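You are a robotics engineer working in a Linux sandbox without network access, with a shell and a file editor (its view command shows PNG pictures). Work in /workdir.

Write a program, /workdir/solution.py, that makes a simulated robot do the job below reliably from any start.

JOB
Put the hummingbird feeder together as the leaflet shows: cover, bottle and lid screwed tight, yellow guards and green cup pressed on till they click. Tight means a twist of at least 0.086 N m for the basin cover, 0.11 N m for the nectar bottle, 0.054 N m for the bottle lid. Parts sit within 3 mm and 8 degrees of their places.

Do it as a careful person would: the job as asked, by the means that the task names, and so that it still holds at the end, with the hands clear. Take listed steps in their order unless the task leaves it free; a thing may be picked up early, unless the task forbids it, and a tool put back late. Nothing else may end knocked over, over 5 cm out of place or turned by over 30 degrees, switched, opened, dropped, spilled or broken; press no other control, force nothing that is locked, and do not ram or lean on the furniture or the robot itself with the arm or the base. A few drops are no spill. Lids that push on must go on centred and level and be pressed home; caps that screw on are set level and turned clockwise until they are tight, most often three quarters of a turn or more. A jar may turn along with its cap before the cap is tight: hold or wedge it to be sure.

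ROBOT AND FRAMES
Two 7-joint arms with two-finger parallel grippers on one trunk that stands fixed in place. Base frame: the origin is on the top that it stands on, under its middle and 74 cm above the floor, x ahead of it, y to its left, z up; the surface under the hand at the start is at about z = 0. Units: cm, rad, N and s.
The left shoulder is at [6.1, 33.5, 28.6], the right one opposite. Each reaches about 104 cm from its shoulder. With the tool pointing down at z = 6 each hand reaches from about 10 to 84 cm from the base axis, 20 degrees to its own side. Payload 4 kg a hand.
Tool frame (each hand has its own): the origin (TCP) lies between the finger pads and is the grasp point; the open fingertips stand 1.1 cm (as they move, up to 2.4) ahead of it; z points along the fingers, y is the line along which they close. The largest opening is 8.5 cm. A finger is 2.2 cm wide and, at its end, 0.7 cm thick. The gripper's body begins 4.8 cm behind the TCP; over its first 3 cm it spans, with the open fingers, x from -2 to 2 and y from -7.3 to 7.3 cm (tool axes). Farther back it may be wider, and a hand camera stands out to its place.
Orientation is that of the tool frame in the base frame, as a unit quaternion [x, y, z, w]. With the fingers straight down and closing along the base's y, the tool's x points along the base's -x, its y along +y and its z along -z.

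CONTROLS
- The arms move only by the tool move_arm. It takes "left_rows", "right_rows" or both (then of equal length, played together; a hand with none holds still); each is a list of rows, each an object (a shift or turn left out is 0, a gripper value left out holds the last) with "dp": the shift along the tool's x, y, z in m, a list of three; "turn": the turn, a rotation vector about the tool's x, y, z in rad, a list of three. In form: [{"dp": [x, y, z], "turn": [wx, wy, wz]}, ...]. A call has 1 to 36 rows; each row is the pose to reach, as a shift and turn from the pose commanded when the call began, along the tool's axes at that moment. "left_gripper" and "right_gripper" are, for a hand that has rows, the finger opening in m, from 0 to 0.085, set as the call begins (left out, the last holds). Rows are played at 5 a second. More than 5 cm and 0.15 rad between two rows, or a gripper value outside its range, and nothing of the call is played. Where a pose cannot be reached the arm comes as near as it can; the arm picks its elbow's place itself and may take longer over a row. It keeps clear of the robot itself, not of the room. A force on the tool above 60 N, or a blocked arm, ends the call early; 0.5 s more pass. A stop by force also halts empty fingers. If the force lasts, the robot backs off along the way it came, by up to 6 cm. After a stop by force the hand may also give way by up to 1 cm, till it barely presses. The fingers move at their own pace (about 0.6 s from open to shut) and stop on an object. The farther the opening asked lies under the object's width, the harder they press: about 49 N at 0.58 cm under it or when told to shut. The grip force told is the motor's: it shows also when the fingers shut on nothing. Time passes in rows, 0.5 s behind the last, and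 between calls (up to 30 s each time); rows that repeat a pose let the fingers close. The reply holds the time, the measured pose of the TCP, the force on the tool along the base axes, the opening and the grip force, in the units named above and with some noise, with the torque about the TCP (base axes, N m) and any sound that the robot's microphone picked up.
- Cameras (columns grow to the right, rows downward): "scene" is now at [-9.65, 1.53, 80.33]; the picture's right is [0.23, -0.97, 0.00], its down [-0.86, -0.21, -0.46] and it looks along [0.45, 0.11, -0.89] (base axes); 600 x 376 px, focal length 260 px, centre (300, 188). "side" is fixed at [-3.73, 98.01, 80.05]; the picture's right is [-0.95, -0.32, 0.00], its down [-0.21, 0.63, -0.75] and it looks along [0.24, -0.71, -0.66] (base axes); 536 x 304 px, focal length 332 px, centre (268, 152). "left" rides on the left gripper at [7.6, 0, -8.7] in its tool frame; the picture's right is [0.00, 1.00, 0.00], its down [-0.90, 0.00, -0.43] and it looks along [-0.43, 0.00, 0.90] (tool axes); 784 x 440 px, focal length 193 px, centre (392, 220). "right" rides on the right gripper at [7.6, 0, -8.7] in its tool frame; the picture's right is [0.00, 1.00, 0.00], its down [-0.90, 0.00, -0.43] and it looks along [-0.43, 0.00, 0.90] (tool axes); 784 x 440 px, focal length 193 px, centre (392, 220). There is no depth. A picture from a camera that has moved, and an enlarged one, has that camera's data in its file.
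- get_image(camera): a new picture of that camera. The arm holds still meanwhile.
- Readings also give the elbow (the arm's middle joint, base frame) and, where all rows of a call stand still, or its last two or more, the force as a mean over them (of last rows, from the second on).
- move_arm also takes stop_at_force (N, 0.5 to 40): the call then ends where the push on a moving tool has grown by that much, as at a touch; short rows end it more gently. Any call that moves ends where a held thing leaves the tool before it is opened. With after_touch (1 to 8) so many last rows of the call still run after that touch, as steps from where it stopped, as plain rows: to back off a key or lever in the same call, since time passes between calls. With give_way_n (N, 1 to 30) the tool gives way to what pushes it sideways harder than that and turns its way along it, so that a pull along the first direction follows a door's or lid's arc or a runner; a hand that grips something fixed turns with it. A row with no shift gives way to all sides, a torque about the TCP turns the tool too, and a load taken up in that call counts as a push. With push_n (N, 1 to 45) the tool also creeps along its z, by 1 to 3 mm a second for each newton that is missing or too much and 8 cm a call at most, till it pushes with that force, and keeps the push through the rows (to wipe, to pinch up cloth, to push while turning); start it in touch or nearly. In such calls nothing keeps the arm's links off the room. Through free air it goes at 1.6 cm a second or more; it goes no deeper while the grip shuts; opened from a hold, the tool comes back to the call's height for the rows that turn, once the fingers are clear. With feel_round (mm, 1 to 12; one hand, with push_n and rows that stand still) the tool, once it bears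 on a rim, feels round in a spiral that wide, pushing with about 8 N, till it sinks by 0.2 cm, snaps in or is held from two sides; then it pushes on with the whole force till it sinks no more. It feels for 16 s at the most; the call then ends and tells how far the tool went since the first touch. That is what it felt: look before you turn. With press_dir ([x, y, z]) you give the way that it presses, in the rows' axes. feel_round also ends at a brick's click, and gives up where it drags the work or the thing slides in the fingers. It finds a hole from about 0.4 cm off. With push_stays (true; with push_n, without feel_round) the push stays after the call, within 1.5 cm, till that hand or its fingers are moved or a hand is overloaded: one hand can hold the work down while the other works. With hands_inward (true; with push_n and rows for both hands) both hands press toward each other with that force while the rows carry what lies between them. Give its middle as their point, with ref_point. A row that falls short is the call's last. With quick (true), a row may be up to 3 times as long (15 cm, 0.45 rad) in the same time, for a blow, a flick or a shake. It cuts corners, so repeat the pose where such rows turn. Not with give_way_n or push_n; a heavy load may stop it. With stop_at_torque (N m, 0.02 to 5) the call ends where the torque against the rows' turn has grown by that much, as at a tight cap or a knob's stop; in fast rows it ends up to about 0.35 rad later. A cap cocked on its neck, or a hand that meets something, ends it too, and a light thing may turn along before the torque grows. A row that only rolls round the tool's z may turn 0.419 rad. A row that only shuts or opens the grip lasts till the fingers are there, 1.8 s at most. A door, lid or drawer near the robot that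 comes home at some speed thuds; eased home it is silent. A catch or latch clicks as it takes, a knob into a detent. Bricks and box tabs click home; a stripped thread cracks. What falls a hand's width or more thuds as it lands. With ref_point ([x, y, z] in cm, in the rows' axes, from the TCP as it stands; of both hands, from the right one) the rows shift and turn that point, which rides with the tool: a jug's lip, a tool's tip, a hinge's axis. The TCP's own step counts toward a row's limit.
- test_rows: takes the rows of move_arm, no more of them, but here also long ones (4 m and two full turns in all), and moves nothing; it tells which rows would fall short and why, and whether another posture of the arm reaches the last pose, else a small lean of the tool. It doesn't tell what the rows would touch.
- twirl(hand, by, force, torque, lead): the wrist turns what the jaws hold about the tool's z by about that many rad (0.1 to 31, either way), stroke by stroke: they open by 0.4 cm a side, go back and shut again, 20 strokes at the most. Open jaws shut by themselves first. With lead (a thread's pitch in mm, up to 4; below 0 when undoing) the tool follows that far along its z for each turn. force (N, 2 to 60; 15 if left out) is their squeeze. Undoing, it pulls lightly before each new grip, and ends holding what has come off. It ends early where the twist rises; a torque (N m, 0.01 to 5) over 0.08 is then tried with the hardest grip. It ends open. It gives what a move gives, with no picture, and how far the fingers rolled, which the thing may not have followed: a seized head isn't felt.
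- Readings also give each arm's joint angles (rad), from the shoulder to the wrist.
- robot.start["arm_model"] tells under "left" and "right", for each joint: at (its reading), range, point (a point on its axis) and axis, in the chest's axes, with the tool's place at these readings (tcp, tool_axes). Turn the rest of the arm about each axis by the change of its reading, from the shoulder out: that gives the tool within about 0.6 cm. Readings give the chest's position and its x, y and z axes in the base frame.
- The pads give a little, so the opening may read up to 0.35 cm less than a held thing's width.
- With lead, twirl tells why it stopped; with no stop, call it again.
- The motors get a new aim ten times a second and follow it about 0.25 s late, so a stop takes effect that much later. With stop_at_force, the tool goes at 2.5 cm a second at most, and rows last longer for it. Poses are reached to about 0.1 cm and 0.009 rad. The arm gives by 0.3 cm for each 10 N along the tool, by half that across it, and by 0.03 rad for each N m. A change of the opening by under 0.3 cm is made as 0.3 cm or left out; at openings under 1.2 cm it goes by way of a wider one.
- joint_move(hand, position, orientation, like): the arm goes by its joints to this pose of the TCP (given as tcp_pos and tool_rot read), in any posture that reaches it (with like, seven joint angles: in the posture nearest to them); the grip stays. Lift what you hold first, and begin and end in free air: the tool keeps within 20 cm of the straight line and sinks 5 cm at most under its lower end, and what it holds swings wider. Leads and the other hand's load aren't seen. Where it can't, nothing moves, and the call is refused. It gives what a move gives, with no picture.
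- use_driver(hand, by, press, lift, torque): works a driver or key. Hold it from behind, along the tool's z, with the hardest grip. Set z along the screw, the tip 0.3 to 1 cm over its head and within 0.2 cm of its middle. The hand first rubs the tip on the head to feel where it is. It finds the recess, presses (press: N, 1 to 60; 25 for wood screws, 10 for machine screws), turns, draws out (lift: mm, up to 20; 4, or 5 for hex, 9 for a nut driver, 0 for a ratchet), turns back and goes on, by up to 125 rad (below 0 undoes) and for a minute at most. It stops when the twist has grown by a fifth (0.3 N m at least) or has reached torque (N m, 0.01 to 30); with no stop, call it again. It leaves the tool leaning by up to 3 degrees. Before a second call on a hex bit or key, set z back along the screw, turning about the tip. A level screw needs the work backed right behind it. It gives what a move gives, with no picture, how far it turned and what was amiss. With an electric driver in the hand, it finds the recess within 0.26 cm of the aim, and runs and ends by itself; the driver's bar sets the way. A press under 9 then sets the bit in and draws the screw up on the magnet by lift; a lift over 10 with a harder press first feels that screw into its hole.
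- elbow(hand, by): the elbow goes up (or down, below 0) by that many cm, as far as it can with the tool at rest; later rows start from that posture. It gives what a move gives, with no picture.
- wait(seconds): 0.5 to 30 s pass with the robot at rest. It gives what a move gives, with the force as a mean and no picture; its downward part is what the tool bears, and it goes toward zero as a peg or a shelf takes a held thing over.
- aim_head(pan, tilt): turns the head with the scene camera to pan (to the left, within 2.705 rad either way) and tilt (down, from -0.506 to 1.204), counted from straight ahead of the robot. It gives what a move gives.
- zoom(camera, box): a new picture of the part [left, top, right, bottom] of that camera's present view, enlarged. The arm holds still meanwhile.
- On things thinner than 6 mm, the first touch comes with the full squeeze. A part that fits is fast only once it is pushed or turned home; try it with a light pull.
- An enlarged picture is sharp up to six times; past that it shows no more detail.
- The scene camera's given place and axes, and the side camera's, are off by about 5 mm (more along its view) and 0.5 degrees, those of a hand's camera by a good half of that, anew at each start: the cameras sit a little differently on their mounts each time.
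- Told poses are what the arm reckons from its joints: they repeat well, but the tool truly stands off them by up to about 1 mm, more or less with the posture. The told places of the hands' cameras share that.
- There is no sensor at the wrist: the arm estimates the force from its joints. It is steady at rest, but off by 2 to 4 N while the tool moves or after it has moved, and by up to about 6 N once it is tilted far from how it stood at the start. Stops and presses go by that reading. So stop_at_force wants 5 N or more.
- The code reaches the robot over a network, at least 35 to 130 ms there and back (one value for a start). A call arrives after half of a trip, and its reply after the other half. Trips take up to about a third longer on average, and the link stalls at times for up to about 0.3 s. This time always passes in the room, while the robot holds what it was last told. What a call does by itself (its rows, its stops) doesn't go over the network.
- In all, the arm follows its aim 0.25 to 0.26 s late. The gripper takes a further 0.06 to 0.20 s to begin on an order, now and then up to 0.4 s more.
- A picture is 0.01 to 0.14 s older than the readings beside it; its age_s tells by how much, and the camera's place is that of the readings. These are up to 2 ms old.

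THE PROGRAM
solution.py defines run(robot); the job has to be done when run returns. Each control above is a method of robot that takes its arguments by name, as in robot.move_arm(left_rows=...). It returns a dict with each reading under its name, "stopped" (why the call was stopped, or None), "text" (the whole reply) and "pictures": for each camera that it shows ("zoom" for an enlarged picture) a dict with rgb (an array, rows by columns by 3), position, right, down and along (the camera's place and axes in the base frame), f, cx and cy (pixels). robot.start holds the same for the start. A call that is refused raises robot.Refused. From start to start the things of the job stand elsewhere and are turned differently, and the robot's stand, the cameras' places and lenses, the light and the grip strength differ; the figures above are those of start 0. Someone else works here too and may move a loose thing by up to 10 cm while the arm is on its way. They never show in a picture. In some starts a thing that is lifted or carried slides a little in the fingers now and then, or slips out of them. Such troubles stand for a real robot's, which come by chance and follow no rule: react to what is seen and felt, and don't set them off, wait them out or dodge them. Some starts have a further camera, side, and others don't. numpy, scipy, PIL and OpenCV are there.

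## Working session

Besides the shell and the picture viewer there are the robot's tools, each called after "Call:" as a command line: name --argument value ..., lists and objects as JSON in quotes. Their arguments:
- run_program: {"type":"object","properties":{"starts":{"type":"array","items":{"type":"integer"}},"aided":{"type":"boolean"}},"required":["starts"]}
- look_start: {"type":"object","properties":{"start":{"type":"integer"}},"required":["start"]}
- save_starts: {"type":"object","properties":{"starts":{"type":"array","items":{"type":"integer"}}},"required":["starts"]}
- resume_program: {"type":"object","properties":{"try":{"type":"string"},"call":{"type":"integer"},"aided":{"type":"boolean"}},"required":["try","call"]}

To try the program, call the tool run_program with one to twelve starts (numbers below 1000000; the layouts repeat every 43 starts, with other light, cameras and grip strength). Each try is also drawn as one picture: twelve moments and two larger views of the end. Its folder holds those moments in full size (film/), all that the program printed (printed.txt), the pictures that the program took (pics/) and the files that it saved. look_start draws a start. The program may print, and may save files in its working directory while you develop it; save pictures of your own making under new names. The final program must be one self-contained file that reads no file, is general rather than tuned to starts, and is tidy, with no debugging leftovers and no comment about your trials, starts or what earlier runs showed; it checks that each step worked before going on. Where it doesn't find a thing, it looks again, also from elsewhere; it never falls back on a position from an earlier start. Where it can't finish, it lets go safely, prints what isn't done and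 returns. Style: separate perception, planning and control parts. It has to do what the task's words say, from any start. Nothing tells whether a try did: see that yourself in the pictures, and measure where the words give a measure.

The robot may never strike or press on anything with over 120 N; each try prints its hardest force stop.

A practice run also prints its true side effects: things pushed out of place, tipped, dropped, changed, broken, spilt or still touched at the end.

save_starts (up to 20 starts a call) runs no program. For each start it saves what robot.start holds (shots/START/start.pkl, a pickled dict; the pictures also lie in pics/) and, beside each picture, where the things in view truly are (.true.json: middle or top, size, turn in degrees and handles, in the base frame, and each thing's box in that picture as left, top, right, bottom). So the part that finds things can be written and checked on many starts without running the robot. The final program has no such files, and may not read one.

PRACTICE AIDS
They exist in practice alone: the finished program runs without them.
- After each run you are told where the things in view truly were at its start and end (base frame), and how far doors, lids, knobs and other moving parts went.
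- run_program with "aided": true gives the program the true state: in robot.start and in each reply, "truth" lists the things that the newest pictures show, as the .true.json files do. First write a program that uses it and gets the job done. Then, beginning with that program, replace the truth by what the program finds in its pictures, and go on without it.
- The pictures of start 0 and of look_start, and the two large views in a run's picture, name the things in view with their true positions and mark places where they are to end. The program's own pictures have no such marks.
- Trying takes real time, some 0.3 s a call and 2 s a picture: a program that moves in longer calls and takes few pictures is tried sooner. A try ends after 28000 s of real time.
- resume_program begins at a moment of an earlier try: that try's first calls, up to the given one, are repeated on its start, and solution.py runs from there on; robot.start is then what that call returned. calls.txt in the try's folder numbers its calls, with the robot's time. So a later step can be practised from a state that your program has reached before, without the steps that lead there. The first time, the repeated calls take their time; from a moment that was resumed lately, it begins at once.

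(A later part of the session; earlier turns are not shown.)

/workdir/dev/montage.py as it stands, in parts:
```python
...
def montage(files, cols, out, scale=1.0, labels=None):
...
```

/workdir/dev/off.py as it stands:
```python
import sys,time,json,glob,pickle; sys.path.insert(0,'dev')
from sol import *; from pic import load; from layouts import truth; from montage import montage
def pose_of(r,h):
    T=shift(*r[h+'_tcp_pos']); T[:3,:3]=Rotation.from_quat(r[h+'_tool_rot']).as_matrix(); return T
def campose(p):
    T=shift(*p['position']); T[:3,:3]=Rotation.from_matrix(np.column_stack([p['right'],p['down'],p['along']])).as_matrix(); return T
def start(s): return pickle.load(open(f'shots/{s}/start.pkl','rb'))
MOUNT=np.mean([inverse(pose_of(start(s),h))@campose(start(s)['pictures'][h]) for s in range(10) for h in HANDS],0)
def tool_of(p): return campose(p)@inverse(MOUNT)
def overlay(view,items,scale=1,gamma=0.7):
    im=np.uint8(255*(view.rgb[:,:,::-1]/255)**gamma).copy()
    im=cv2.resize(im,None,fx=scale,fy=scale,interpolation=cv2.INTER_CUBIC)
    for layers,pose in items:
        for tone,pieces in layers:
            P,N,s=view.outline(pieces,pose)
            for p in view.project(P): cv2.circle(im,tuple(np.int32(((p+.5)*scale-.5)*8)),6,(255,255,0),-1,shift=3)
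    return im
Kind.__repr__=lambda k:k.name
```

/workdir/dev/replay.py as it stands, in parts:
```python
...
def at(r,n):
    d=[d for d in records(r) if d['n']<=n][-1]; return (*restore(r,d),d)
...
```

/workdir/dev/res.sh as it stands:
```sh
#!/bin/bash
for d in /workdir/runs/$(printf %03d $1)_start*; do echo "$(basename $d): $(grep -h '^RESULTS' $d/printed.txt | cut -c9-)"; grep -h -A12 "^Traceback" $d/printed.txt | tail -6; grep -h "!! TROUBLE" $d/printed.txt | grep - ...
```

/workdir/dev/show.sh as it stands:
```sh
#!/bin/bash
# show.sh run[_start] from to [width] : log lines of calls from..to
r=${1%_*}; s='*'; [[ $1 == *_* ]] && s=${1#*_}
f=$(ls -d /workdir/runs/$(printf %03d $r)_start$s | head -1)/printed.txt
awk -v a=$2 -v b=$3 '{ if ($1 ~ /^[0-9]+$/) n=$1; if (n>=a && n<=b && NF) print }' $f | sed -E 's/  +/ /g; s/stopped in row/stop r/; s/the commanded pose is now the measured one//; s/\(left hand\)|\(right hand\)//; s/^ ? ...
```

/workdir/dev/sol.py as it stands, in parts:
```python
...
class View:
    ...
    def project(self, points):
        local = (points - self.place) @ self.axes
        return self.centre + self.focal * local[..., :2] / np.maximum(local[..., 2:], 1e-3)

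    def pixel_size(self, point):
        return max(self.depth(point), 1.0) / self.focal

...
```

Call:
run_program --starts '[15,26,31,40]' --aided true

```text
start 15: the program ran to its end; ended at 3195 s after 2455 calls; force stops 0; side effects: none; picture: runs/066_start15/film.png
truly, at the start (base frame, cm): feeder basin middle [19.2, 18.8, 1.7], turned -51.0 degrees; perch ring middle [38.5, 30.8, 0.5], turned -91.0 degrees; port flower middle [43.6, 1.4, 0.4], turned -170.0 degrees; port flower middle [58.1, 4.4, 0.4], turned -14.0 degrees; port flower middle [26.6, 5.1, 0.4], turned -68.0 degrees; port flower middle [18.9, -6.0, 0.4], turned -153.0 degrees; seal ring middle [38.9, -9.3, 1.5], turned -68.0 degrees; basin cover middle [36.3, 57.0, 1.5], turned 166.0 degrees; bee guard middle [21.1, -20.3, 0.7], turned -124.0 degrees; bee guard middle [49.5, 6.3, 0.7], turned -159.0 degrees; bee guard middle [31.1, 13.9, 0.7], turned -93.0 degrees; nectar bottle middle [19.6, -40.7, 2.6], turned -33.0 degrees; bottle lid middle [26.7, -2.3, 1.2], turned 179.0 degrees; ant moat middle [33.1, -32.7, 2.4], turned -157.0 degrees; leaflet middle [62.2, 33.0, 13.3], turned -91.0 degrees; drying block middle [38.9, -9.3, 0.7], turned -68.0 degrees
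truly, at the end (base frame, cm): feeder basin middle [13.7, 18.0, 1.7], turned -152.0 degrees; perch ring middle [13.7, 18.0, 2.1], turned -160.0 degrees; port flower middle [10.9, 14.7, 4.2], turned -174.0 degrees; port flower middle [10.4, 20.9, 4.2], turned 156.0 degrees; port flower middle [17.0, 15.2, 4.2], turned 121.0 degrees; port flower middle [6.8, 16.6, 0.4], turned -148.0 degrees; seal ring middle [36.7, -2.9, 0.2], turned 91.0 degrees; basin cover middle [13.7, 18.0, 4.0], turned 139.0 degrees; bee guard middle [10.4, 20.9, 5.3], turned -23.0 degrees; bee guard middle [17.0, 15.1, 5.3], turned 63.0 degrees; bee guard middle [10.8, 14.7, 5.3], turned 167.0 degrees; bee guard middle [16.6, 21.3, 5.3], turned 8.0 degrees; nectar bottle middle [13.7, 18.0, 10.4], turned -75.0 degrees; bottle lid middle [13.7, 18.0, 17.0], turned -84.0 degrees; ant moat middle [13.7, 18.0, 20.5], turned 117.0 degrees
+27 ; 1728 FAIL the port flower is not where it was; 1758 guard r9z0.8t90 +72 ; 1839 guard r39z0.8t90 +52 ; 1903 guard r31z0.8t90 +76 ; 2018 ring r33z0.5t11 +165 FAIL the seal ring slipped out of the fingers; 2221 bottle r70z2.6t90 +85 ; 2365 moat r19z2.4t81 +89 
                                                                                                                                                                                                                                                                                                                                                                                                                                                                                                                                                                                                                                                                                                                                                                                                                                                                                                                                                                                                                                                                                                                                                                                                                                                           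                                                                                                                                                                                                                                                                                                                                                                                                                                                                                                                                                                                                                                                                                                                                                                                                                                                                                                                                                                                                                             
END calls 2455 t 3195.4 mounted 13

start 26: the program ran to its end; ended at 1490 s after 865 calls; force stops 0; side effects: none; picture: runs/066_start26/film.png
truly, at the start (base frame, cm): feeder basin middle [52.7, 0.4, 1.7], turned 95.0 degrees; perch ring middle [75.7, 4.2, 0.5], turned -178.0 degrees; port flower middle [55.9, -11.0, 0.4], turned -27.0 degrees; port flower middle [44.5, 12.2, 0.4], turned -172.0 degrees; port flower middle [42.5, -3.6, 0.4], turned 25.0 degrees; port flower middle [49.6, 11.2, 0.4], turned -116.0 degrees; seal ring middle [35.2, -7.3, 1.5], turned 168.0 degrees; basin cover middle [98.1, 5.2, 1.5], turned 40.0 degrees; bee guard middle [48.7, -11.3, 0.7], turned 14.0 degrees; bee guard middle [44.2, -9.8, 0.7], turned -152.0 degrees; bee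 guard middle [19.8, -8.3, 0.7], turned 54.0 degrees; bee guard middle [24.1, -13.2, 0.7], turned -109.0 degrees; nectar bottle middle [26.1, 12.0, 2.6], turned 89.0 degrees; bottle lid middle [47.8, -16.7, 1.2], turned -91.0 degrees; ant moat middle [15.7, 0.0, 2.4], turned 143.0 degrees; leaflet middle [72.1, -31.9, 13.3], turned -179.0 degrees
truly, at the end (base frame, cm): feeder basin middle [56.6, 20.4, 1.7], turned -34.0 degrees; perch ring middle [56.7, 20.4, 2.1], turned 96.0 degrees; port flower middle [52.9, 18.2, 4.2], turned 13.0 degrees; port flower middle [60.4, 22.6, 4.2], turned -166.0 degrees; port flower middle [54.5, 24.2, 4.2], turned 43.0 degrees; port flower middle [58.8, 16.7, 4.2], turned -179.0 degrees; seal ring middle [56.6, 20.4, 4.0], turned 165.0 degrees; basin cover middle [56.6, 20.4, 4.0], turned 30.0 degrees; bee guard middle [60.4, 22.6, 5.3], turned -76.0 degrees; bee guard middle [54.4, 24.2, 5.3], turned 47.0 degrees; bee guard middle [58.9, 16.6, 5.3], turned 30.0 degrees; nectar bottle middle [56.6, 20.4, 10.4], turned 78.0 degrees; bottle lid middle [56.6, 20.4, 17.0], turned -49.0 degrees; ant moat middle [56.6, 20.4, 20.5], turned -147.0 degrees
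.1 q3,7 -0.017 0.0 
RESULTS 69 ring r8z2.9t16 +27 ; 174 flower r12z0.4t0 +28 ; 212 flower r20z0.4t0 +29 ; 249 flower r30z0.4t0 +24 ; 283 guard LOST,r7z0.8t90 +132 ; 424 guard r9z0.7t0 +60 ; 493 guard r29z0.7t0 +37 ; 628 ring r12z0.2t0 +77 ; 822 moat r31z3.3t0 +42 
                                                                                                                                                                                                                                                                                                                                                                                                                                                                                                                                                                                                                                                                                                                                                                                                                                                                                                                                                                                                                                                                                                                                                                                                                                                                                                                                                                                                                                                                                                                                                                                                                                                                                                                                                                                                                                                                                                                                                                                                                                                                                                                                                                                                                       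                                                                 
END calls 865 t 1490.2 mounted 15

start 31: the program ran to its end; ended at 1744 s after 1753 calls; force stops 0; side effects: none; picture: runs/066_start31/film.png
truly, at the start (base frame, cm): feeder basin middle [49.8, 6.1, 1.7], turned 146.0 degrees; perch ring middle [75.6, -2.4, 0.5], turned -179.0 degrees; port flower middle [61.1, -12.7, 0.4], turned 143.0 degrees; port flower middle [30.8, 10.7, 0.4], turned -30.0 degrees; port flower middle [37.3, -0.7, 0.4], turned -101.0 degrees; port flower middle [16.2, 16.8, 0.4], turned 58.0 degrees; seal ring middle [38.2, -8.7, 1.5], turned -168.0 degrees; basin cover middle [94.6, -11.4, 1.5], turned 175.0 degrees; bee guard middle [28.5, 3.0, 0.7], turned -137.0 degrees; bee guard middle [19.6, -24.5, 0.7], turned -16.0 degrees; bee guard middle [50.8, -15.9, 0.7], turned 42.0 degrees; bee guard middle [24.0, -24.0, 0.7], turned -72.0 degrees; nectar bottle middle [35.6, -23.4, 2.6], turned -172.0 degrees; bottle lid middle [24.4, -12.3, 1.2], turned 18.0 degrees; ant moat middle [12.9, -7.2, 2.4], turned -16.0 degrees; leaflet middle [68.4, -31.1, 13.3], turned 179.0 degrees
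truly, at the end (base frame, cm): perch ring middle [50.2, 6.1, 2.1], turned 150.0 degrees; port flower middle [50.8, 1.8, 4.2], turned 158.0 degrees; port flower middle [49.5, 10.4, 4.2], turned -99.0 degrees; port flower middle [54.5, 6.7, 4.2], turned 52.0 degrees; seal ring middle [50.2, 6.1, 4.0], turned 146.0 degrees; basin cover middle [50.2, 6.1, 4.0], turned 99.0 degrees; bee guard middle [49.5, 10.4, 5.3], turned -126.0 degrees; bee guard middle [54.5, 6.8, 5.3], turned -154.0 degrees; bee guard middle [50.8, 1.7, 5.3], turned 34.0 degrees; nectar bottle middle [50.2, 6.1, 10.4], turned -97.0 degrees; bottle lid middle [44.6, 2.8, 5.0], turned -130.0 degrees; ant moat middle [12.9, -7.2, 2.4], turned -16.0 degrees
J  [42.65, 32.85, 76.08] F [1.3, 0.0, -1.3] Tz 0.16 w 7.33 g 0.0 q3,7 0.119 0.009 
RESULTS 125 flower r13z0.4t0 +28 ; 162 flower r22z0.4t0 +28 ; 247 guard r4z4.5t180 +78 ; 336 guard r20z0.8t90 +59 ; 533 lid r6z3.9t121 +1219 FAIL the bottle lid is not where it was
                                                                                                                                                                                                                                                                                                                                                                                                                                                                                                                                                                                                                                                                                                                                                                                                                                                                                                                                                                                                                                                                                                                                                                                                                                                                                                                                                                                                                                                        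                                                                                                                                                                                                                                                                                                                                                                                                                                                                                                                                                                                                                                                                                                                                                                                                                                
END calls 1753 t 1743.8 mounted 13

start 40: the program ran to its end; ended at 1297 s after 693 calls; force stops 1, the hardest at 60 N; side effects: none; picture: runs/066_start40/film.png
truly, at the start (base frame, cm): feeder basin middle [49.6, -10.4, 1.7], turned 2.0 degrees; perch ring middle [67.3, 9.6, 0.5], turned 23.0 degrees; port flower middle [30.8, 0.9, 0.4], turned -113.0 degrees; port flower middle [37.5, -10.8, 0.4], turned -113.0 degrees; port flower middle [13.3, 11.4, 0.4], turned -60.0 degrees; port flower middle [46.9, 11.1, 0.4], turned -112.0 degrees; seal ring middle [41.7, -21.6, 1.5], turned -166.0 degrees; basin cover middle [95.1, -5.7, 1.5], turned 8.0 degrees; bee guard middle [19.2, -26.1, 0.7], turned -39.0 degrees; bee guard middle [14.6, -2.0, 0.7], turned 1.0 degrees; bee guard middle [38.3, 0.0, 0.7], turned 10.0 degrees; bee guard middle [51.4, 1.2, 0.7], turned -57.0 degrees; nectar bottle middle [41.1, 11.3, 2.6], turned 118.0 degrees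; bottle lid middle [41.1, -33.4, 1.2], turned -112.0 degrees; ant moat middle [28.1, 15.5, 2.4], turned 12.0 degrees; drying block middle [41.7, -21.6, 0.7], turned -166.0 degrees
truly, at the end (base frame, cm): feeder basin middle [50.6, -11.0, 1.7], turned -106.0 degrees; perch ring middle [50.6, -11.1, 2.1], turned -94.0 degrees; port flower middle [30.8, 0.9, 0.4], turned -113.0 degrees; port flower middle [51.6, -6.8, 4.2], turned 35.0 degrees; port flower middle [13.3, 11.4, 0.4], turned -60.0 degrees; port flower middle [46.9, 11.1, 0.4], turned -112.0 degrees; seal ring middle [50.6, -11.0, 4.0], turned 16.0 degrees; basin cover middle [50.6, -11.0, 4.0], turned -14.0 degrees; bee guard middle [54.8, -12.1, 5.3], turned -71.0 degrees; bee guard middle [49.5, -15.3, 5.3], turned 104.0 degrees; bee guard middle [51.7, -6.8, 5.3], turned -49.0 degrees; bee guard middle [46.3, -9.9, 5.3], turned -130.0 degrees; nectar bottle middle [50.6, -11.0, 10.4], turned 174.0 degrees; bottle lid middle [50.6, -11.0, 17.2], turned 38.0 degrees; ant moat middle [28.1, 15.5, 2.4], turned 12.0 degrees
.5t0 +28 ; 92 cover r9z3.3t18 +55 ; 159 flower r3z4.2t0 +28 ; 197 FAIL the port flower is out of reach; 233 guard r8z3.3t0 +97 ; 340 guard r17z0.7t0 +58 ; 434 ring r11z0.6t15 +129 ; 574 bottle r28z2.6t90 +69 ; 654 lid r24z1.2t0 +36 FAIL the right arm met something
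                                                                                                                                                                                                                                                                                                                                                                                                                                                                                                                                                                                                                                                                                                                                                                                                                                                                                                                                                                                                                                                                                                                                                                                                                                                                                                                                                                                                                                                                                                                                                                                                                                                                                                                                                                                                                                                                                                                                                                                                                                                                                                                                                                                                                                                                                        
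END calls 693 t 1297.4 mounted 10
```

```bash
cd /workdir; dev/res.sh 66 900
```

```text
066_start15: 57 cover r40z1.4t0 +40 ; 126 flower LOST,r22z0.4t0 +96 ; 231 flower r13z0.4t0 +27 ; 1728 FAIL the port flower is not where it was; 1758 guard r9z0.8t90 +72 ; 1839 guard r39z0.8t90 +52 ; 1903 guard r31z0.8t90 +76 ; 2018 ring r33z0.5t11 +165 FAIL the seal ring slipped out of the fingers; 2221 bottle r70z2.6t90 +85 ; 2365 moat r19z2.4t81 +89 
105 what the right hand held slipped out of it|151 the port flower is not where it was|169 the fingers missed the port flower|196 what the right hand held slipped out of it|423 the port flower is not where it was|1737 what the right hand held slipped out of it|2037 the seal ring slipped out of the fingers|2083 the fingers missed the seal ring|2091 the seal ring slipped out of the fingers|2156 the fingers missed the seal ring|2164 the seal ring slipped out of the fingers|2202 what the right hand held slipped out of it|
066_start26: 69 ring r8z2.9t16 +27 ; 174 flower r12z0.4t0 +28 ; 212 flower r20z0.4t0 +29 ; 249 flower r30z0.4t0 +24 ; 283 guard LOST,r7z0.8t90 +132 ; 424 guard r9z0.7t0 +60 ; 493 guard r29z0.7t0 +37 ; 628 ring r12z0.2t0 +77 ; 822 moat r31z3.3t0 +42 
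34 what the left hand held slipped out of it|297 the bee guard is not where it was|538 what the left hand held slipped out of it|649 the seal ring slipped out of the fingers|693 the seal ring doesn't sit in its place|800 what the left hand held slipped out of it|
066_start31: 125 flower r13z0.4t0 +28 ; 162 flower r22z0.4t0 +28 ; 247 guard r4z4.5t180 +78 ; 336 guard r20z0.8t90 +59 ; 533 lid r6z3.9t121 +1219 FAIL the bottle lid is not where it was
451 the seal ring doesn't sit in its place|605 the bottle lid is not where it was|
066_start40: 37 ring r18z0.5t0 +28 ; 92 cover r9z3.3t18 +55 ; 159 flower r3z4.2t0 +28 ; 197 FAIL the port flower is out of reach; 233 guard r8z3.3t0 +97 ; 340 guard r17z0.7t0 +58 ; 434 ring r11z0.6t15 +129 ; 574 bottle r28z2.6t90 +69 ; 654 lid r24z1.2t0 +36 FAIL the right arm met something
197 the port flower is out of reach|269 the fingers missed the bee guard|456 the seal ring slipped out of the fingers|477 what the left hand held slipped out of it|525 the fingers missed the seal ring|690 the right arm met something|
```

```bash
cd /workdir && dev/show.sh 66_15 255 310 170 | head -75
```

```text
255 . r 10r {saf: 6} [23.09,21.48,6.35] F [1.2,-0.1,-0.2] Tz 0.23 w 2.74 g 21.0 
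256 . r 2r {gripper: 0.0357} [23.09,21.49,6.35] F [1.1,-0.1,-0.2] Tz 0.23 w 3.64 g 0.0 
257 . r 4r [23.09,21.47,10.88] F [0.7,0.7,-0.6] Tz 0.08 w 3.64 g 0.0 
257 > inspect flower [23. 21.48] z3.80 y-102 t0.0 s1.77 TRUE [23.0,21.5] y-161.0 t180 z[3.8,4.6]
258 < track_feeder True cover [19.47 18.89] z2.58 y-145 t0.0 s1.80 TRUE [19.5,18.9] y-144.0 t0 z[2.6,5.5] best 0.94 
258 < fit_seated flower [23.08 21.43] z3.80 y-103 t0.0 s0.79 TRUE [23.0,21.5] y-161.0 t180 z[3.8,4.6] 
258 < inspect None flower [23.09 21.4 ] z3.80 y-103 t0.0 s1.77 TRUE [23.0,21.5] y-161.0 t180 z[3.8,4.6] 
258 > empty_hand
258 > mount port flower
258 > fetch flower [58.14 4.32] z0.00 y-14 t0.0 s1.31 TRUE [58.1,4.4] y-14.0 t0 z[0.0,0.8]
258 < next_move Move(right c1.9 lean0 goal None) 
259 . r J [58.14,4.24,11.49] F [0.4,0.3,-0.3] Tz 0.05 w 3.64 g 0.0 
260 . r J [58.13,4.27,8.44] F [-0.2,1.2,0.0] Tz 0.31 w 3.64 g 0.0 
260 > confirm flower [58.14 4.32] z0.00 y-14 t0.0 s1.31 TRUE [58.1,4.4] y-14.0 t0 z[0.0,0.8]
261 < update 
 flower [58.08 4.41] z0.00 y-14 t0.0 s1.31 TRUE [58.1,4.4] y-14.0 t0 z[0.0,0.8] missing [port flower] 
261 < next_move Move(right c1.7 lean0 goal None) 
261 > close_on flower [58.08 4.41] z0.00 y-14 t0.0 s1.31 TRUE [58.1,4.4] y-14.0 t0 z[0.0,0.8] P([0. 0. 2.48] y180)
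262 . r 1r [58.07,4.47,8.42] F [-0.2,0.4,-0.4] Tz 0.1 w 3.64 g 0.2 
263 . r 9r {saf: 12} [58.11,4.44,4.16] F [-0.1,0.5,0.8] Tz 0.26 w 3.64 g 0.0 
264 . r 5r {saf: 10} [58.07,4.37,2.46] F [0.5,0.8,0.9] Tz 0.23 w 3.64 g 0.0 
265 . r 6r {gripper: 0.0232} [58.08,4.4,2.57] F [0.5,0.8,2.7] Tz 0.17 w 2.74 g 21.4 
266 . r 5r [58.16,4.37,8.4] F [0.1,1.0,0.8] Tz 0.07 w 2.74 g 21.0 
266 > line_up
267 . r J [58.12,4.42,15.4] F [0.1,0.5,0.0] Tz 0.11 w 2.74 g 20.5 
268 . r J [14.45,14.64,16.49] F [0.7,0.5,0.2] Tz 0.11 w 2.74 g 20.5 
269 . r J [14.56,14.6,9.43] F [0.1,0.4,0.0] Tz 0.14 w 2.74 g 20.9 
269 > sight_feeder
270 < track_feeder True cover [19.56 18.81] z2.58 y-144 t0.0 s1.80 TRUE [19.5,18.9] y-144.0 t0 z[2.6,5.5] best 0.93 
270 < fit_held flower [14.57 14.59] z6.86 y-128 t0.3 s0.57 TRUE [14.5,14.6] y-128.0 t1 z[6.9,7.7] in tool [0. 0.02 2.57] was [ 0.02 -0. 2.57] rot [-0. -0.02 -0.05] 
270 < fit_held flower [14.54 14.55] z6.80 y-128 t0.3 s0.57 TRUE [14.5,14.6] y-128.0 t1 z[6.9,7.7] in tool [-0.05 0.02 2.63] was [ 0.02 -0. 2.57] rot [-0. -0.02 -0.04] 
270 < line_up P([15.98 16.25 2.57] y52) 
270 > insert P([15.98 16.25 2.57] y52)
271 . r 1r [15.98,16.3,9.43] F [-0.5,1.2,-0.4] Tz 0.0 w 2.74 g 20.8 
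272 . r 2r [15.93,16.16,8.4] F [0.1,-0.3,1.0] Tz 0.15 w 2.74 g 20.8 
273 . r 5r [15.96,16.32,8.41] F [0.5,-0.2,0.1] Tz 0.15 w 2.74 g 20.7 
274 . r 5r [15.97,16.29,8.35] F [-0.4,0.8,-0.1] Tz 0.17 w 2.74 g 20.4 
275 . r 10r {saf: 6} [16.0,16.25,6.38] F [0.8,-0.1,1.2] Tz 0.23 w 2.74 g 20.8 
276 . r 2r {gripper: 0.0357} [15.99,16.24,6.38] F [0.7,-0.2,0.9] Tz 0.22 w 3.64 g 0.2 
277 . r 4r [15.94,16.24,10.87] F [1.0,0.8,-1.8] Tz 0.08 w 3.64 g 0.0 
277 > inspect flower [16. 16.23] z3.80 y-128 t0.0 s1.31 TRUE [15.9,16.2] y-128.0 t0 z[3.8,4.6]
278 < track_feeder True cover [19.57 18.82] z2.58 y-144 t0.0 s1.80 TRUE [19.5,18.9] y-144.0 t0 z[2.6,5.5] best 0.94 
278 < fit_seated flower [16.02 16.24] z3.80 y-128 t0.0 s0.98 TRUE [15.9,16.2] y-128.0 t0 z[3.8,4.6] 
278 < inspect None flower [16. 16.25] z3.80 y-128 t0.0 s1.31 TRUE [15.9,16.2] y-128.0 t0 z[3.8,4.6] 
278 > empty_hand
278 > mount port flower
278 > search port flower
279 . r J [32.81,-7.88,76.11] F [-0.2,1.7,0.0] Tz -0.03 w 3.64 g 0.1 
300 < survey None lid[26. -2.]1.6 bott[ 19. -41.]1.2 moat[ 33. -32.]1.2 bloc[38. -9.]1.6 ring[39. -8.]1.3 guar[49. 6.]2.1 guar[ 21. -20.]1.6 guar[31. 14.]1.2 guar[ 7. -21
306 < survey None lid[26. -3.]2.1 bott[ 19. -41.]1.2 moat[ 33. -32.]1.5 bloc[38. -9.]2.0 ring[ 38. -10.]1.7 guar[49. 6.]2.5 guar[ 20. -21.]2.1 guar[31. 14.]1.6 guar[ 7. -
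```

```bash
cd /workdir && dev/show.sh 66_15 18 222 150 | grep -v -E "^[0-9]+ \. |fit_held|next_move|empty_hand|> confirm|lies_as" | cut -c1-190 | grep -v -E "^ (basin|ring|cover|lid|guard|block|bottle|moat)" | sed -n '1,8p;48,110p'
```

```text
25 < survey None cove[36. 57.]1.8 ring[38. 31.]1.8 basi[19. 19.]1.3 lid[26. -2.]1.3 bott[ 19. -41.]0.9 moat[ 32. -33.]1.0 bloc[38. -9.]1.3 ring[39. -8
25 < clear_basin None 
25 > visit basin [18.71 18.94] z0.00 y0 t0.0 s1.35 TRUE [19.2,18.8] y-51.0 t0 z[0.0,3.4]
27 < update 
27 > mount perch ring
27 > fetch ring [38.45 31.38] z0.00 y44 t0.0 s1.75 TRUE [38.5,30.8] y-91.0 t0 z[0.0,1.0]
30 < update 
30 > close_on ring [38.58 30.76] z0.00 y43 t0.0 s1.75 TRUE [38.5,30.8] y-91.0 t0 z[0.0,1.0] P([-7.26 -4.19 2.59] y-60)
100 < update 
 flower [26.61 5. ] z-0.00 y-8 t0.0 s1.77 TRUE [26.6,5.1] y-68.0 t0 z[0.0,0.8] missing [] 
100 > close_on flower [26.61 5. ] z-0.00 y-8 t0.0 s1.77 TRUE [26.6,5.1] y-68.0 t0 z[0.0,0.8] P([0. 0. 2.48] y-60)
105 !! TROUBLE close_on what the right hand held slipped out of it
107 > track_down flower [26.5 5.04] z5.70 y-8 t0.8 s1.77 TRUE [25.8,4.6] y-69.0 t0 z[0.0,0.8]
107 > find_feeder
109 < track_feeder True cover [19.45 18.77] z2.58 y-145 t0.0 s1.80 TRUE [19.5,18.9] y-145.0 t0 z[2.6,5.5] best 0.93 
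113 < likely_spots [[25.7,4.5,0.7],[40.0,-7.3,5.9],[42.2,-7.7,1.1],[23.8,16.7,3.1]] (1.3s cpu)
117 < examine flower [25.88 4.54] z0.00 y111 t0.0 s0.61 TRUE [25.8,4.6] y-69.0 t0 z[0.0,0.8] 
117 < track_down None flower [25.88 4.54] z0.00 y111 t0.0 s1.77 TRUE [25.8,4.6] y-69.0 t0 z[0.0,0.8] (2.3s cpu)
117 > mount port flower
117 > fetch flower [18.88 -6.07] z0.00 y26 t0.0 s1.33 TRUE [18.9,-6.0] y-153.0 t0 z[0.0,0.8]
119 < update 
 flower [18.98 -6.06] z0.00 y26 t0.0 s1.33 TRUE [18.9,-6.0] y-153.0 t0 z[0.0,0.8] missing [] 
119 > close_on flower [18.98 -6.06] z0.00 y26 t0.0 s1.33 TRUE [18.9,-6.0] y-153.0 t0 z[0.0,0.8] P([-0. 0. 2.48] y-0)
124 > line_up
126 DROP port flower
126 !! TROUBLE line_up forced
127 > track_down flower [14.44 14.22] z6.87 y34 t0.5 s1.33 TRUE [12.4,17.1] y-114.0 t110 z[-0.6,3.4]
127 > find_feeder
129 < track_feeder True cover [19.54 18.75] z2.58 y-145 t0.0 s1.80 TRUE [19.5,18.9] y-145.0 t0 z[2.6,5.5] best 0.90 
133 < likely_spots [[18.5,27.7,5.1],[20.7,28.9,1.9],[13.7,17.7,0.3],[11.1,16.9,3.5]] (1.2s cpu)
137 < examine flower [18.91 27.31] z5.41 y132 t77.0 s0.31 TRUE [12.4,17.1] y-114.0 t110 z[-0.6,3.4] 
141 < examine flower [20.45 29.12] z1.56 y-33 t59.8 s0.00 TRUE [12.4,17.1] y-114.0 t110 z[-0.6,3.4] 
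147 < examine flower [13.77 17.82] z-0.26 y-71 t25.9 s0.08 TRUE [12.4,17.1] y-114.0 t110 z[-0.6,3.4] 
151 < examine flower [11.6 17.44] z3.28 y-52 t68.6 s0.26 TRUE [12.4,17.1] y-114.0 t110 z[-0.6,3.4] 
151 !! TROUBLE track_down the port flower is not where it was
151 > mount port flower
151 > fetch flower [25.89 4.54] z0.00 y111 t0.0 s1.77 TRUE [25.8,4.6] y-69.0 t0 z[0.0,0.8]
153 < update 
 flower [25.89 4.59] z-0.00 y111 t0.0 s1.77 TRUE [25.8,4.6] y-69.0 t0 z[0.0,0.8] missing [port flower] 
153 > close_on flower [25.89 4.59] z-0.00 y111 t0.0 s1.77 TRUE [25.8,4.6] y-69.0 t0 z[0.0,0.8] P([0. 0. 2.48] y-60)
159 > track_down flower [25.89 4.59] z-0.00 y111 t0.0 s1.77 TRUE [33.9,6.5] y-69.0 t0 z[0.0,0.8]
159 > find_feeder
161 < track_feeder True cover [19.57 18.79] z2.58 y-145 t0.0 s1.80 TRUE [19.5,18.9] y-145.0 t0 z[2.6,5.5] best 0.93 
165 < likely_spots [[33.9,6.2,0.7],[29.2,19.3,3.9],[11.6,16.3,3.5],[18.4,24.9,5.9]] (1.2s cpu)
169 < examine flower [34. 6.5] z0.00 y170 t0.0 s0.55 TRUE [33.9,6.5] y-69.0 t0 z[0.0,0.8] 
169 < track_down None flower [34. 6.5] z0.00 y170 t0.0 s1.77 TRUE [33.9,6.5] y-69.0 t0 z[0.0,0.8] (2.2s cpu)
169 !! TROUBLE close_on the fingers missed the port flower
169 > mount port flower
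169 > fetch flower [43.65 1.19] z-0.00 y10 t0.0 s1.33 TRUE [43.6,1.4] y-170.0 t0 z[0.0,0.8]
171 < update 
 flower [43.63 1.35] z-0.00 y9 t0.0 s1.33 TRUE [43.6,1.4] y-170.0 t0 z[0.0,0.8]
171 > close_on flower [43.63 1.35] z-0.00 y9 t0.0 s1.33 TRUE [43.6,1.4] y-170.0 t0 z[0.0,0.8] P([0. 0. 2.48] y60)
176 > line_up
178 DROP port flower
178 !! TROUBLE line_up forced
179 > track_down flower [33.53 8.99] z6.54 y32 t0.1 s1.33 
179 > find_feeder
181 < track_feeder True cover [19.56 18.88] z2.58 y-145 t0.0 s1.80 best 0.93 
185 < likely_spots [[38.7,7.1,0.7],[53.8,13.1,1.1],[20.8,15.1,0.3],[23.8,16.9,3.1]] (1.2s cpu)
189 < examine flower [38.69 7.11] z0.00 y16 t0.0 s0.48 
189 < track_down None flower [38.69 7.11] z0.00 y16 t0.0 s1.33 (2.2s cpu)
189 > mount port flower
189 > fetch flower [38.69 7.11] z0.00 y16 t0.0 s1.33 
191 < update 
 flower [33.88 6.49] z0.00 y171 t0.0 s1.77 
 flower [38.68 7.06] z0.00 y15 t0.0 s1.33 missing [port flower] 
191 > close_on flower [38.68 7.06] z0.00 y15 t0.0 s1.33 P([-0. 0. 2.48] y180)
196 !! TROUBLE close_on what the right hand held slipped out of it
198 > track_down flower [38.7 7.07] z4.33 y15 t0.6 s1.33 TRUE [38.6,7.1] y-104.0 t180 z[0.0,0.8]
202 < likely_spots [[38.8,7.1,0.7],[23.8,17.2,3.1],[26.4,-2.0,5.5],[22.6,-4.6,0.3]] (1.5s cpu)
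206 < examine flower [38.7 7.15] z0.00 y14 t0.0 s0.53 TRUE [38.6,7.1] y-104.0 t180 z[0.0,0.8] 
```

```bash
cd /workdir && cat > dev/v.py <<'E'
"""v.py RUN cols scale n[:x,y,z,r] ... : raw views, optionally cropped round a point"""
from replay import *
r=sys.argv[1]; ims=[]; labs=[]; crop=None
for a in sys.argv[4:]:
    n,_,c=a.partition(':'); crop=[float(x) for x in c.split(',')] if c else crop
    v,sc,d=at(r,int(n)); im=np.uint8(255*(v.rgb[:,:,::-1]/255)**0.8)
    if crop:
        p=v.project(np.array([crop[:3]]))[0]; h=int(crop[3]/v.pixel_size(np.array(crop[:3])))
        im=cv2.resize(cv2.getRectSubPix(im,(2*h,2*h),tuple(p)),(400,400),interpolation=cv2.INTER_CUBIC)
    else: im=cv2.resize(im,(784,440))
    ims.append(im); labs.append(d['n'])
montage(ims,int(sys.argv[2]),'view/m.png',float(sys.argv[3]),labels=labs)
E
python3 dev/v.py 66_15 4 0.8 129:12.4,17.1,1.5,6 131 133 145 147 149 151 258
```

```text
(no output)
```

View /workdir/view/m.png

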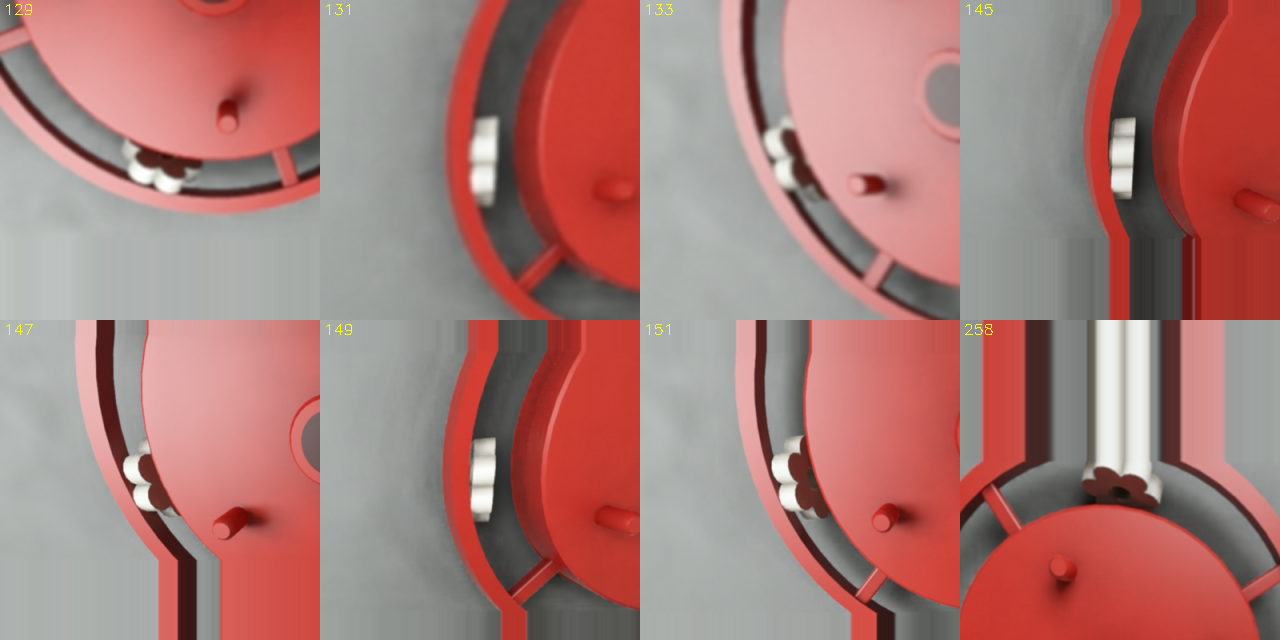

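```bash
cd /workdir && dev/show.sh 66_15 2028 2092 150 | grep -v -E " J \[|empty_hand|> confirm|lies_as|likely|find_feeder|track_feeder" | cut -c1-170; dev/show.sh 66_26 638 651 150 | grep -v -E " J \[|empty_hand|> confirm|lies_as|likely|find_feeder|track_feeder" | cut -c1-170; dev/show.sh 66_40 445 457 150 | grep -v -E " J \[|empty_hand|> confirm|lies_as|likely|find_feeder|track_feeder" | cut -c1-170
```

```text
2028 < examine ring [37.45 -5.63] z0.27 y0 t10.6 s0.58 TRUE [37.4,-5.5] y107.0 t171 z[0.0,1.1] 
2028 < track_down None ring [37.45 -5.63] z0.27 y0 t10.6 s2.14 TRUE [37.4,-5.5] y107.0 t171 z[0.0,1.1] (1.5s cpu)
2028 > mount seal ring
2028 > fetch ring [37.45 -5.63] z0.27 y0 t10.6 s2.14 TRUE [37.4,-5.5] y107.0 t171 z[0.0,1.1]
2028 < next_move Move(right c0.5 lean0 goal None) 
2029 . r 2r {gripper: 0.049} [41.41,-13.95,10.19] F [-2.2,2.2,1.0] Tz 0.15 w 4.93 g 0.0 
2031 < next_move Move(right c0.4 lean0 goal None) 
2031 > close_on ring [37.45 -5.63] z0.27 y0 t10.6 s2.14 TRUE [37.4,-5.5] y107.0 t171 z[0.0,1.1] P([0. 0. 2.14] y105)
2032 . r 1r [37.21,-4.79,8.41] F [-1.1,0.4,0.7] Tz 0.19 w 4.93 g 0.1 
2033 . r 9r {saf: 12} [37.41,-5.1,3.92] F [-1.5,1.3,2.3] Tz 0.13 w 4.93 g 0.0 
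2034 . r 4r {saf: 10} [37.36,-5.32,2.48] F [-2.6,2.0,1.7] Tz 0.17 w 4.93 g 0.0 
2035 . r 6r {gripper: 0.03} [37.49,-5.19,2.63] F [-0.9,1.2,4.8] Tz 0.16 w 2.88 g 2.8 
2036 . r 5r [37.15,-4.84,8.2] F [-1.6,0.4,0.0] Tz 0.14 w 3.13 g 0.0 
2037 < fit_held ring [37.17 -5.02] z5.79 y1 t10.5 s0.07 TRUE [37.3,-5.4] y104.0 t171 z[0.0,1.1] in tool [ 0.23 -0. 2.41] was [-0.01 -0. 2.4 ] rot [ 0.
2037 < fit_held ring [37.22 -5.2 ] z5.54 y1 t10.5 s0.07 TRUE [37.3,-5.4] y104.0 t171 z[0.0,1.1] in tool [ 0.09 -0. 2.69] was [-0.01 -0. 2.4 ] rot [-0.
2037 !! TROUBLE close_on the seal ring slipped out of the fingers
2038 . r 2r {gripper: 0.045} [37.15,-4.85,8.19] F [-1.6,0.5,0.0] Tz 0.14 w 4.54 g 0.1 
2039 . r 3r [37.09,-4.54,11.25] F [-1.7,1.2,0.7] Tz 0.11 w 4.54 g 0.0 
2039 > track_down ring [37.23 -5.24] z5.84 y1 t10.5 s2.14 TRUE [37.3,-5.4] y104.0 t171 z[0.0,1.1]
2047 < examine ring [37.44 -5.45] z0.00 y0 t0.0 s0.58 TRUE [37.3,-5.4] y104.0 t171 z[0.0,1.1] 
2047 < track_down None ring [37.44 -5.45] z0.00 y0 t0.0 s2.14 TRUE [37.3,-5.4] y104.0 t171 z[0.0,1.1] (1.6s cpu)
2047 > mount seal ring
2047 > fetch ring [37.44 -5.45] z0.00 y0 t0.0 s2.14 TRUE [37.3,-5.4] y104.0 t171 z[0.0,1.1]
2047 < next_move Move(right c0.1 lean0 goal None) 
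2048 . r 2r {gripper: 0.049} [46.63,-6.2,10.2] F [-1.5,1.2,1.4] Tz 0.21 w 4.93 g 0.0 
2050 < update 
 block [38.56 -9.46] z0.00 y112 t0.0 s2.89 TRUE [38.5,-9.4] y-68.0 t0 z[0.0,1.3]
 ring [37.42 -5.45] z0.00 y0 t0.0 s2.14 TRUE [37.3,-5.4] y104.0 t171 z[0.0,1.1] missing [port flower] 
2050 < next_move Move(right c0.0 lean0 goal None) 
2050 > close_on ring [37.42 -5.45] z0.00 y0 t0.0 s2.14 TRUE [37.3,-5.4] y104.0 t171 z[0.0,1.1] P([0. 0. 2.41] y135)
2051 . r 1r [37.4,-5.47,8.4] F [-1.3,1.0,0.6] Tz 0.05 w 4.93 g 0.0 
2052 . r 9r {saf: 12} [37.43,-5.42,3.99] F [-2.0,1.7,1.8] Tz 0.11 w 4.93 g 0.1 
2053 . r 4r {saf: 10} [37.4,-5.41,2.53] F [-1.4,1.8,2.8] Tz 0.2 w 4.93 g 0.2 
2054 . r 6r {gripper: 0.03} [37.45,-5.37,2.76] F [-2.8,0.0,7.9] Tz 0.16 w 3.1 g 2.1 
2055 . r 5r [37.4,-5.47,8.11] F [-2.3,1.1,0.2] Tz 0.14 w 3.02 g 0.0 
2056 < fit_held ring [37.55 -5.62] z5.35 y1 t0.6 s0.10 TRUE [37.2,-5.4] y107.0 t171 z[0.0,1.0] in tool [-0.23 -0. 2.75] was [-0.03 -0. 2.76] rot [ 0. 
2056 < fit_held ring [37.46 -5.53] z5.70 y1 t0.6 s0.12 TRUE [37.2,-5.4] y107.0 t171 z[0.0,1.0] in tool [-0.11 -0. 2.41] was [-0.03 -0. 2.76] rot [-0. 
2056 !! TROUBLE close_on the seal ring slipped out of the fingers
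2057 . r 2r {gripper: 0.045} [37.4,-5.48,8.08] F [-2.3,1.0,0.1] Tz 0.14 w 4.54 g 0.0 
2058 . r 3r [37.39,-5.47,11.11] F [-1.9,0.9,0.2] Tz 0.03 w 4.54 g 0.1 
2058 > track_down ring [37.4 -5.48] z5.35 y1 t0.6 s2.14 TRUE [37.2,-5.4] y107.0 t171 z[0.0,1.0]
2066 < examine ring [37.39 -5.38] z0.00 y0 t0.0 s0.56 TRUE [37.2,-5.4] y107.0 t171 z[0.0,1.0] 
2066 < track_down None ring [37.39 -5.38] z0.00 y0 t0.0 s2.14 TRUE [37.2,-5.4] y107.0 t171 z[0.0,1.0] (1.6s cpu)
2066 > mount seal ring
2066 > fetch ring [37.39 -5.38] z0.00 y0 t0.0 s2.14 TRUE [37.2,-5.4] y107.0 t171 z[0.0,1.0]
2066 < next_move Move(right c0.1 lean0 goal None) 
2067 . r 2r {gripper: 0.049} [45.67,-1.49,10.15] F [-2.0,2.2,0.9] Tz 0.03 w 4.93 g 0.1 
2069 < update 
 block [38.94 -9.36] z0.00 y115 t0.0 s2.89 TRUE [38.9,-9.3] y-65.0 t0 z[0.0,1.3]
 ring [37.34 -5.39] z0.00 y0 t0.0 s2.14 TRUE [37.2,-5.4] y107.0 t171 z[0.0,1.0] missing [port flower] 
2069 < next_move Move(right c0.0 lean0 goal None) 
2069 > close_on ring [37.34 -5.39] z0.00 y0 t0.0 s2.14 TRUE [37.2,-5.4] y107.0 t171 z[0.0,1.0] P([0. 0. 2.41] y165)
2070 . r 1r [37.39,-5.37,8.37] F [-1.8,1.5,1.2] Tz 0.08 w 4.93 g 0.0 
2071 . r 9r {saf: 12} [37.37,-5.48,4.06] F [-1.6,2.0,2.3] Tz 0.03 w 4.93 g 0.1 
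2072 . r 5r {saf: 10} [37.3,-5.39,2.53] F [-2.4,1.4,5.2] Tz 0.07 w 4.97 g 0.7 
2073 . r 6r {gripper: 0.03} [37.36,-5.25,2.77] F [-2.5,2.7,3.2] Tz 0.06 w 2.99 g 0.0 stop r 3 : the held thing left the tool; 
2074 . r 3r {gripper: 0.049} [37.37,-5.27,2.76] F [-2.3,2.3,1.5] Tz 0.04 w 4.9 g 0.1 
2075 . r 3r [37.34,-5.43,8.41] F [-2.3,0.2,0.6] Tz 0.18 w 4.9 g 0.1 
2075 > track_down ring [37.34 -5.39] z0.00 y0 t0.0 s2.14 TRUE [37.7,-4.1] y93.0 t180 z[0.0,0.4]
2083 < examine ring [37.77 -4.04] z0.00 y-0 t0.0 s0.56 TRUE [37.7,-4.1] y93.0 t180 z[0.0,0.4] 
2083 < track_down None ring [37.77 -4.04] z0.00 y-0 t0.0 s2.14 TRUE [37.7,-4.1] y93.0 t180 z[0.0,0.4] (1.4s cpu)
2083 !! TROUBLE close_on the fingers missed the seal ring
2083 > mount seal ring
2083 > fetch ring [37.77 -4.04] z0.00 y-0 t0.0 s2.14 TRUE [37.7,-4.1] y93.0 t180 z[0.0,0.4]
2083 < next_move Move(right c0.1 lean0 goal None) 
2085 < update 
 block [38.91 -9.59] z0.00 y114 t0.0 s2.89 TRUE [38.9,-9.5] y-65.0 t0 z[0.0,1.3]
 ring [37.7 -4.07] z0.00 y-0 t0.0 s2.14 TRUE [37.7,-4.1] y93.0 t180 z[0.0,0.4] missing [port flower] 
2085 < next_move Move(right c0.0 lean0 goal None) 
2085 > close_on ring [37.7 -4.07] z0.00 y-0 t0.0 s2.14 TRUE [37.7,-4.1] y93.0 t180 z[0.0,0.4] P([ 0. -0. 2.41] y165)
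2086 . r 1r [37.67,-4.0,8.37] F [-0.8,2.3,0.7] Tz 0.19 w 4.9 g 0.0 
2087 . r 9r {saf: 12} [37.66,-4.14,4.08] F [-0.8,1.1,2.3] Tz 0.1 w 4.9 g 0.0 
2088 . r 5r {saf: 10} [37.75,-4.0,2.52] F [-1.5,1.5,4.1] Tz 0.18 w 4.9 g 0.6 
2089 . r 6r {gripper: 0.03} [37.79,-4.09,2.74] F [-2.9,-0.5,9.0] Tz 0.1 w 3.02 g 2.0 
2090 . r 5r [37.62,-4.09,8.12] F [-1.5,0.5,1.2] Tz 0.19 w 2.99 g 0.0 
2091 < fit_held ring [37.72 -4.11] z5.38 y0 t0.5 s0.06 TRUE [37.7,-4.1] y93.0 t180 z[0.0,0.4] in tool [-0.1 0. 2.73] was [0.1 0. 2.74] rot [-0. 0. 0.]
2091 < fit_held ring [37.58 -4.07] z5.74 y0 t0.5 s0.08 TRUE [37.7,-4.1] y93.0 t180 z[0.0,0.4] in tool [0.05 0. 2.38] was [0.1 0. 2.74] rot [-0. 0.01 0
2091 !! TROUBLE close_on the seal ring slipped out of the fingers
2092 . r 3r {gripper: 0.045} [37.6,-4.06,8.12] F [-1.2,0.5,1.2] Tz 0.17 w 4.46 g 0.1 
640 < examine ring [47.5 11.79] z0.00 y-0 t0.0 s0.78 TRUE [47.5,11.8] y-103.0 t0 z[0.0,0.4] 
640 < track_down None ring [47.5 11.79] z0.00 y-0 t0.0 s0.96 TRUE [47.5,11.8] y-103.0 t0 z[0.0,0.4] (1.6s cpu)
640 > mount seal ring
640 > fetch ring [47.5 11.79] z0.00 y-0 t0.0 s0.96 TRUE [47.5,11.8] y-103.0 t0 z[0.0,0.4]
640 < next_move Move(left c0.4 lean0 goal None) 
641 . l 2r {gripper: 0.049} [39.29,7.66,10.21] F [0.4,-0.5,1.0] Tz 0.05 w 4.92 g 0.0 
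643 < update 
 ring [47.48 11.72] z0.00 y-0 t0.0 s0.96 TRUE [47.5,11.8] y-103.0 t0 z[0.0,0.4] missing [] 
643 < next_move Move(left c0.0 lean0 goal None) 
643 > close_on ring [47.48 11.72] z0.00 y-0 t0.0 s0.96 TRUE [47.5,11.8] y-103.0 t0 z[0.0,0.4] P([-0. 0. 2.41] y45)
644 . l 1r [47.46,11.77,8.39] F [0.5,0.4,0.6] Tz 0.13 w 4.92 g 0.0 
645 . l 9r {saf: 12} [47.46,11.73,3.97] F [1.2,0.5,1.0] Tz 0.19 w 4.92 g 0.1 
646 . l 4r {saf: 10} [47.48,11.73,2.42] F [1.1,-1.0,1.0] Tz 0.2 w 4.92 g 0.1 
647 . l 6r {gripper: 0.03} [47.5,11.67,2.74] F [0.9,-0.2,6.9] Tz 0.1 w 3.05 g 0.8 
648 . l 5r [47.52,11.73,8.12] F [0.2,-1.1,1.1] Tz 0.11 w 3.05 g 0.1 
649 < fit_held ring [47.39 11.62] z5.38 y-0 t0.3 s0.08 TRUE [47.5,11.8] y-103.0 t0 z[0.0,0.4] in tool [-0.17 0. 2.74] was [0.02 0. 2.74] rot [-0. 0. 0
649 < fit_held ring [47.5 11.73] z5.66 y-0 t0.3 s0.07 TRUE [47.5,11.8] y-103.0 t0 z[0.0,0.4] in tool [-0.01 0. 2.46] was [0.02 0. 2.74] rot [0. 0. 0.]
649 !! TROUBLE close_on the seal ring slipped out of the fingers
650 . l 2r {gripper: 0.045} [47.5,11.72,8.11] F [-1.0,-1.1,1.6] Tz 0.09 w 4.51 g 0.1 
651 . l 3r [47.49,11.76,11.08] F [1.8,-0.5,1.3] Tz 0.06 w 4.51 g 0.1 
651 > track_down ring [47.53 11.76] z5.38 y-0 t0.3 s0.96 TRUE [47.5,11.8] y-103.0 t0 z[0.0,0.4]
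447 < examine ring [ 44.2 -19.66] z0.44 y116 t14.9 s0.61 TRUE [44.2,-19.6] y39.0 t167 z[0.0,1.3] 
447 < track_down None ring [ 44.2 -19.66] z0.44 y116 t14.9 s1.36 TRUE [44.2,-19.6] y39.0 t167 z[0.0,1.3] (1.9s cpu)
447 > mount seal ring
447 > fetch ring [ 44.2 -19.66] z0.44 y116 t14.9 s1.36 TRUE [44.2,-19.6] y39.0 t167 z[0.0,1.3]
447 < next_move Move(right c5.5 lean15 goal [ 32. -14. 0.]) (1.3s cpu)
448 . r 3r {gripper: 0.049} [38.89,-27.65,11.08] F [-0.5,1.2,-0.6] Tz 0.03 w 4.88 g 0.1 
450 < next_move Move(right c5.1 lean15 goal [ 32. -14. 0.]) (1.3s cpu)
450 > close_on ring [ 44.2 -19.66] z0.44 y116 t14.9 s1.36 TRUE [44.2,-19.6] y39.0 t167 z[0.0,1.3] P([ 0.02 -0.03 2.12] y-60)
451 . r 1r [44.94,-19.67,8.46] F [-0.4,1.0,0.1] Tz -0.09 w 4.88 g 0.0 
452 . r 9r {saf: 12} [44.71,-19.52,4.1] F [0.4,0.6,2.1] Tz 0.12 w 4.88 g 0.1 
453 . r 5r {saf: 10} [44.67,-19.39,2.52] F [0.3,0.8,1.1] Tz 0.11 w 4.88 g 0.0 
454 . r 6r {gripper: 0.03} [44.67,-19.34,2.62] F [-0.6,1.8,2.1] Tz 0.05 w 3.04 g 1.3 
455 . r 5r [44.88,-19.75,8.4] F [-1.0,1.3,-0.7] Tz -0.01 w 3.0 g 0.0 
456 < fit_held ring [ 44.3 -20.18] z6.22 y116 t14.7 s0.11 TRUE [44.1,-19.5] y38.0 t168 z[0.0,1.3] in tool [-0.8 0. 2.17] was [-0.64 0. 2.17] rot [-0. 
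456 < fit_held ring [ 44.38 -20.09] z6.36 y116 t14.7 s0.11 TRUE [44.1,-19.5] y38.0 t168 z[0.0,1.3] in tool [-0.68 0. 2.04] was [-0.64 0. 2.17] rot [-0
456 !! TROUBLE close_on the seal ring slipped out of the fingers
457 . r 3r {gripper: 0.045} [44.86,-19.74,8.37] F [-1.0,1.2,-0.9] Tz 0.0 w 4.48 g 0.1 
```

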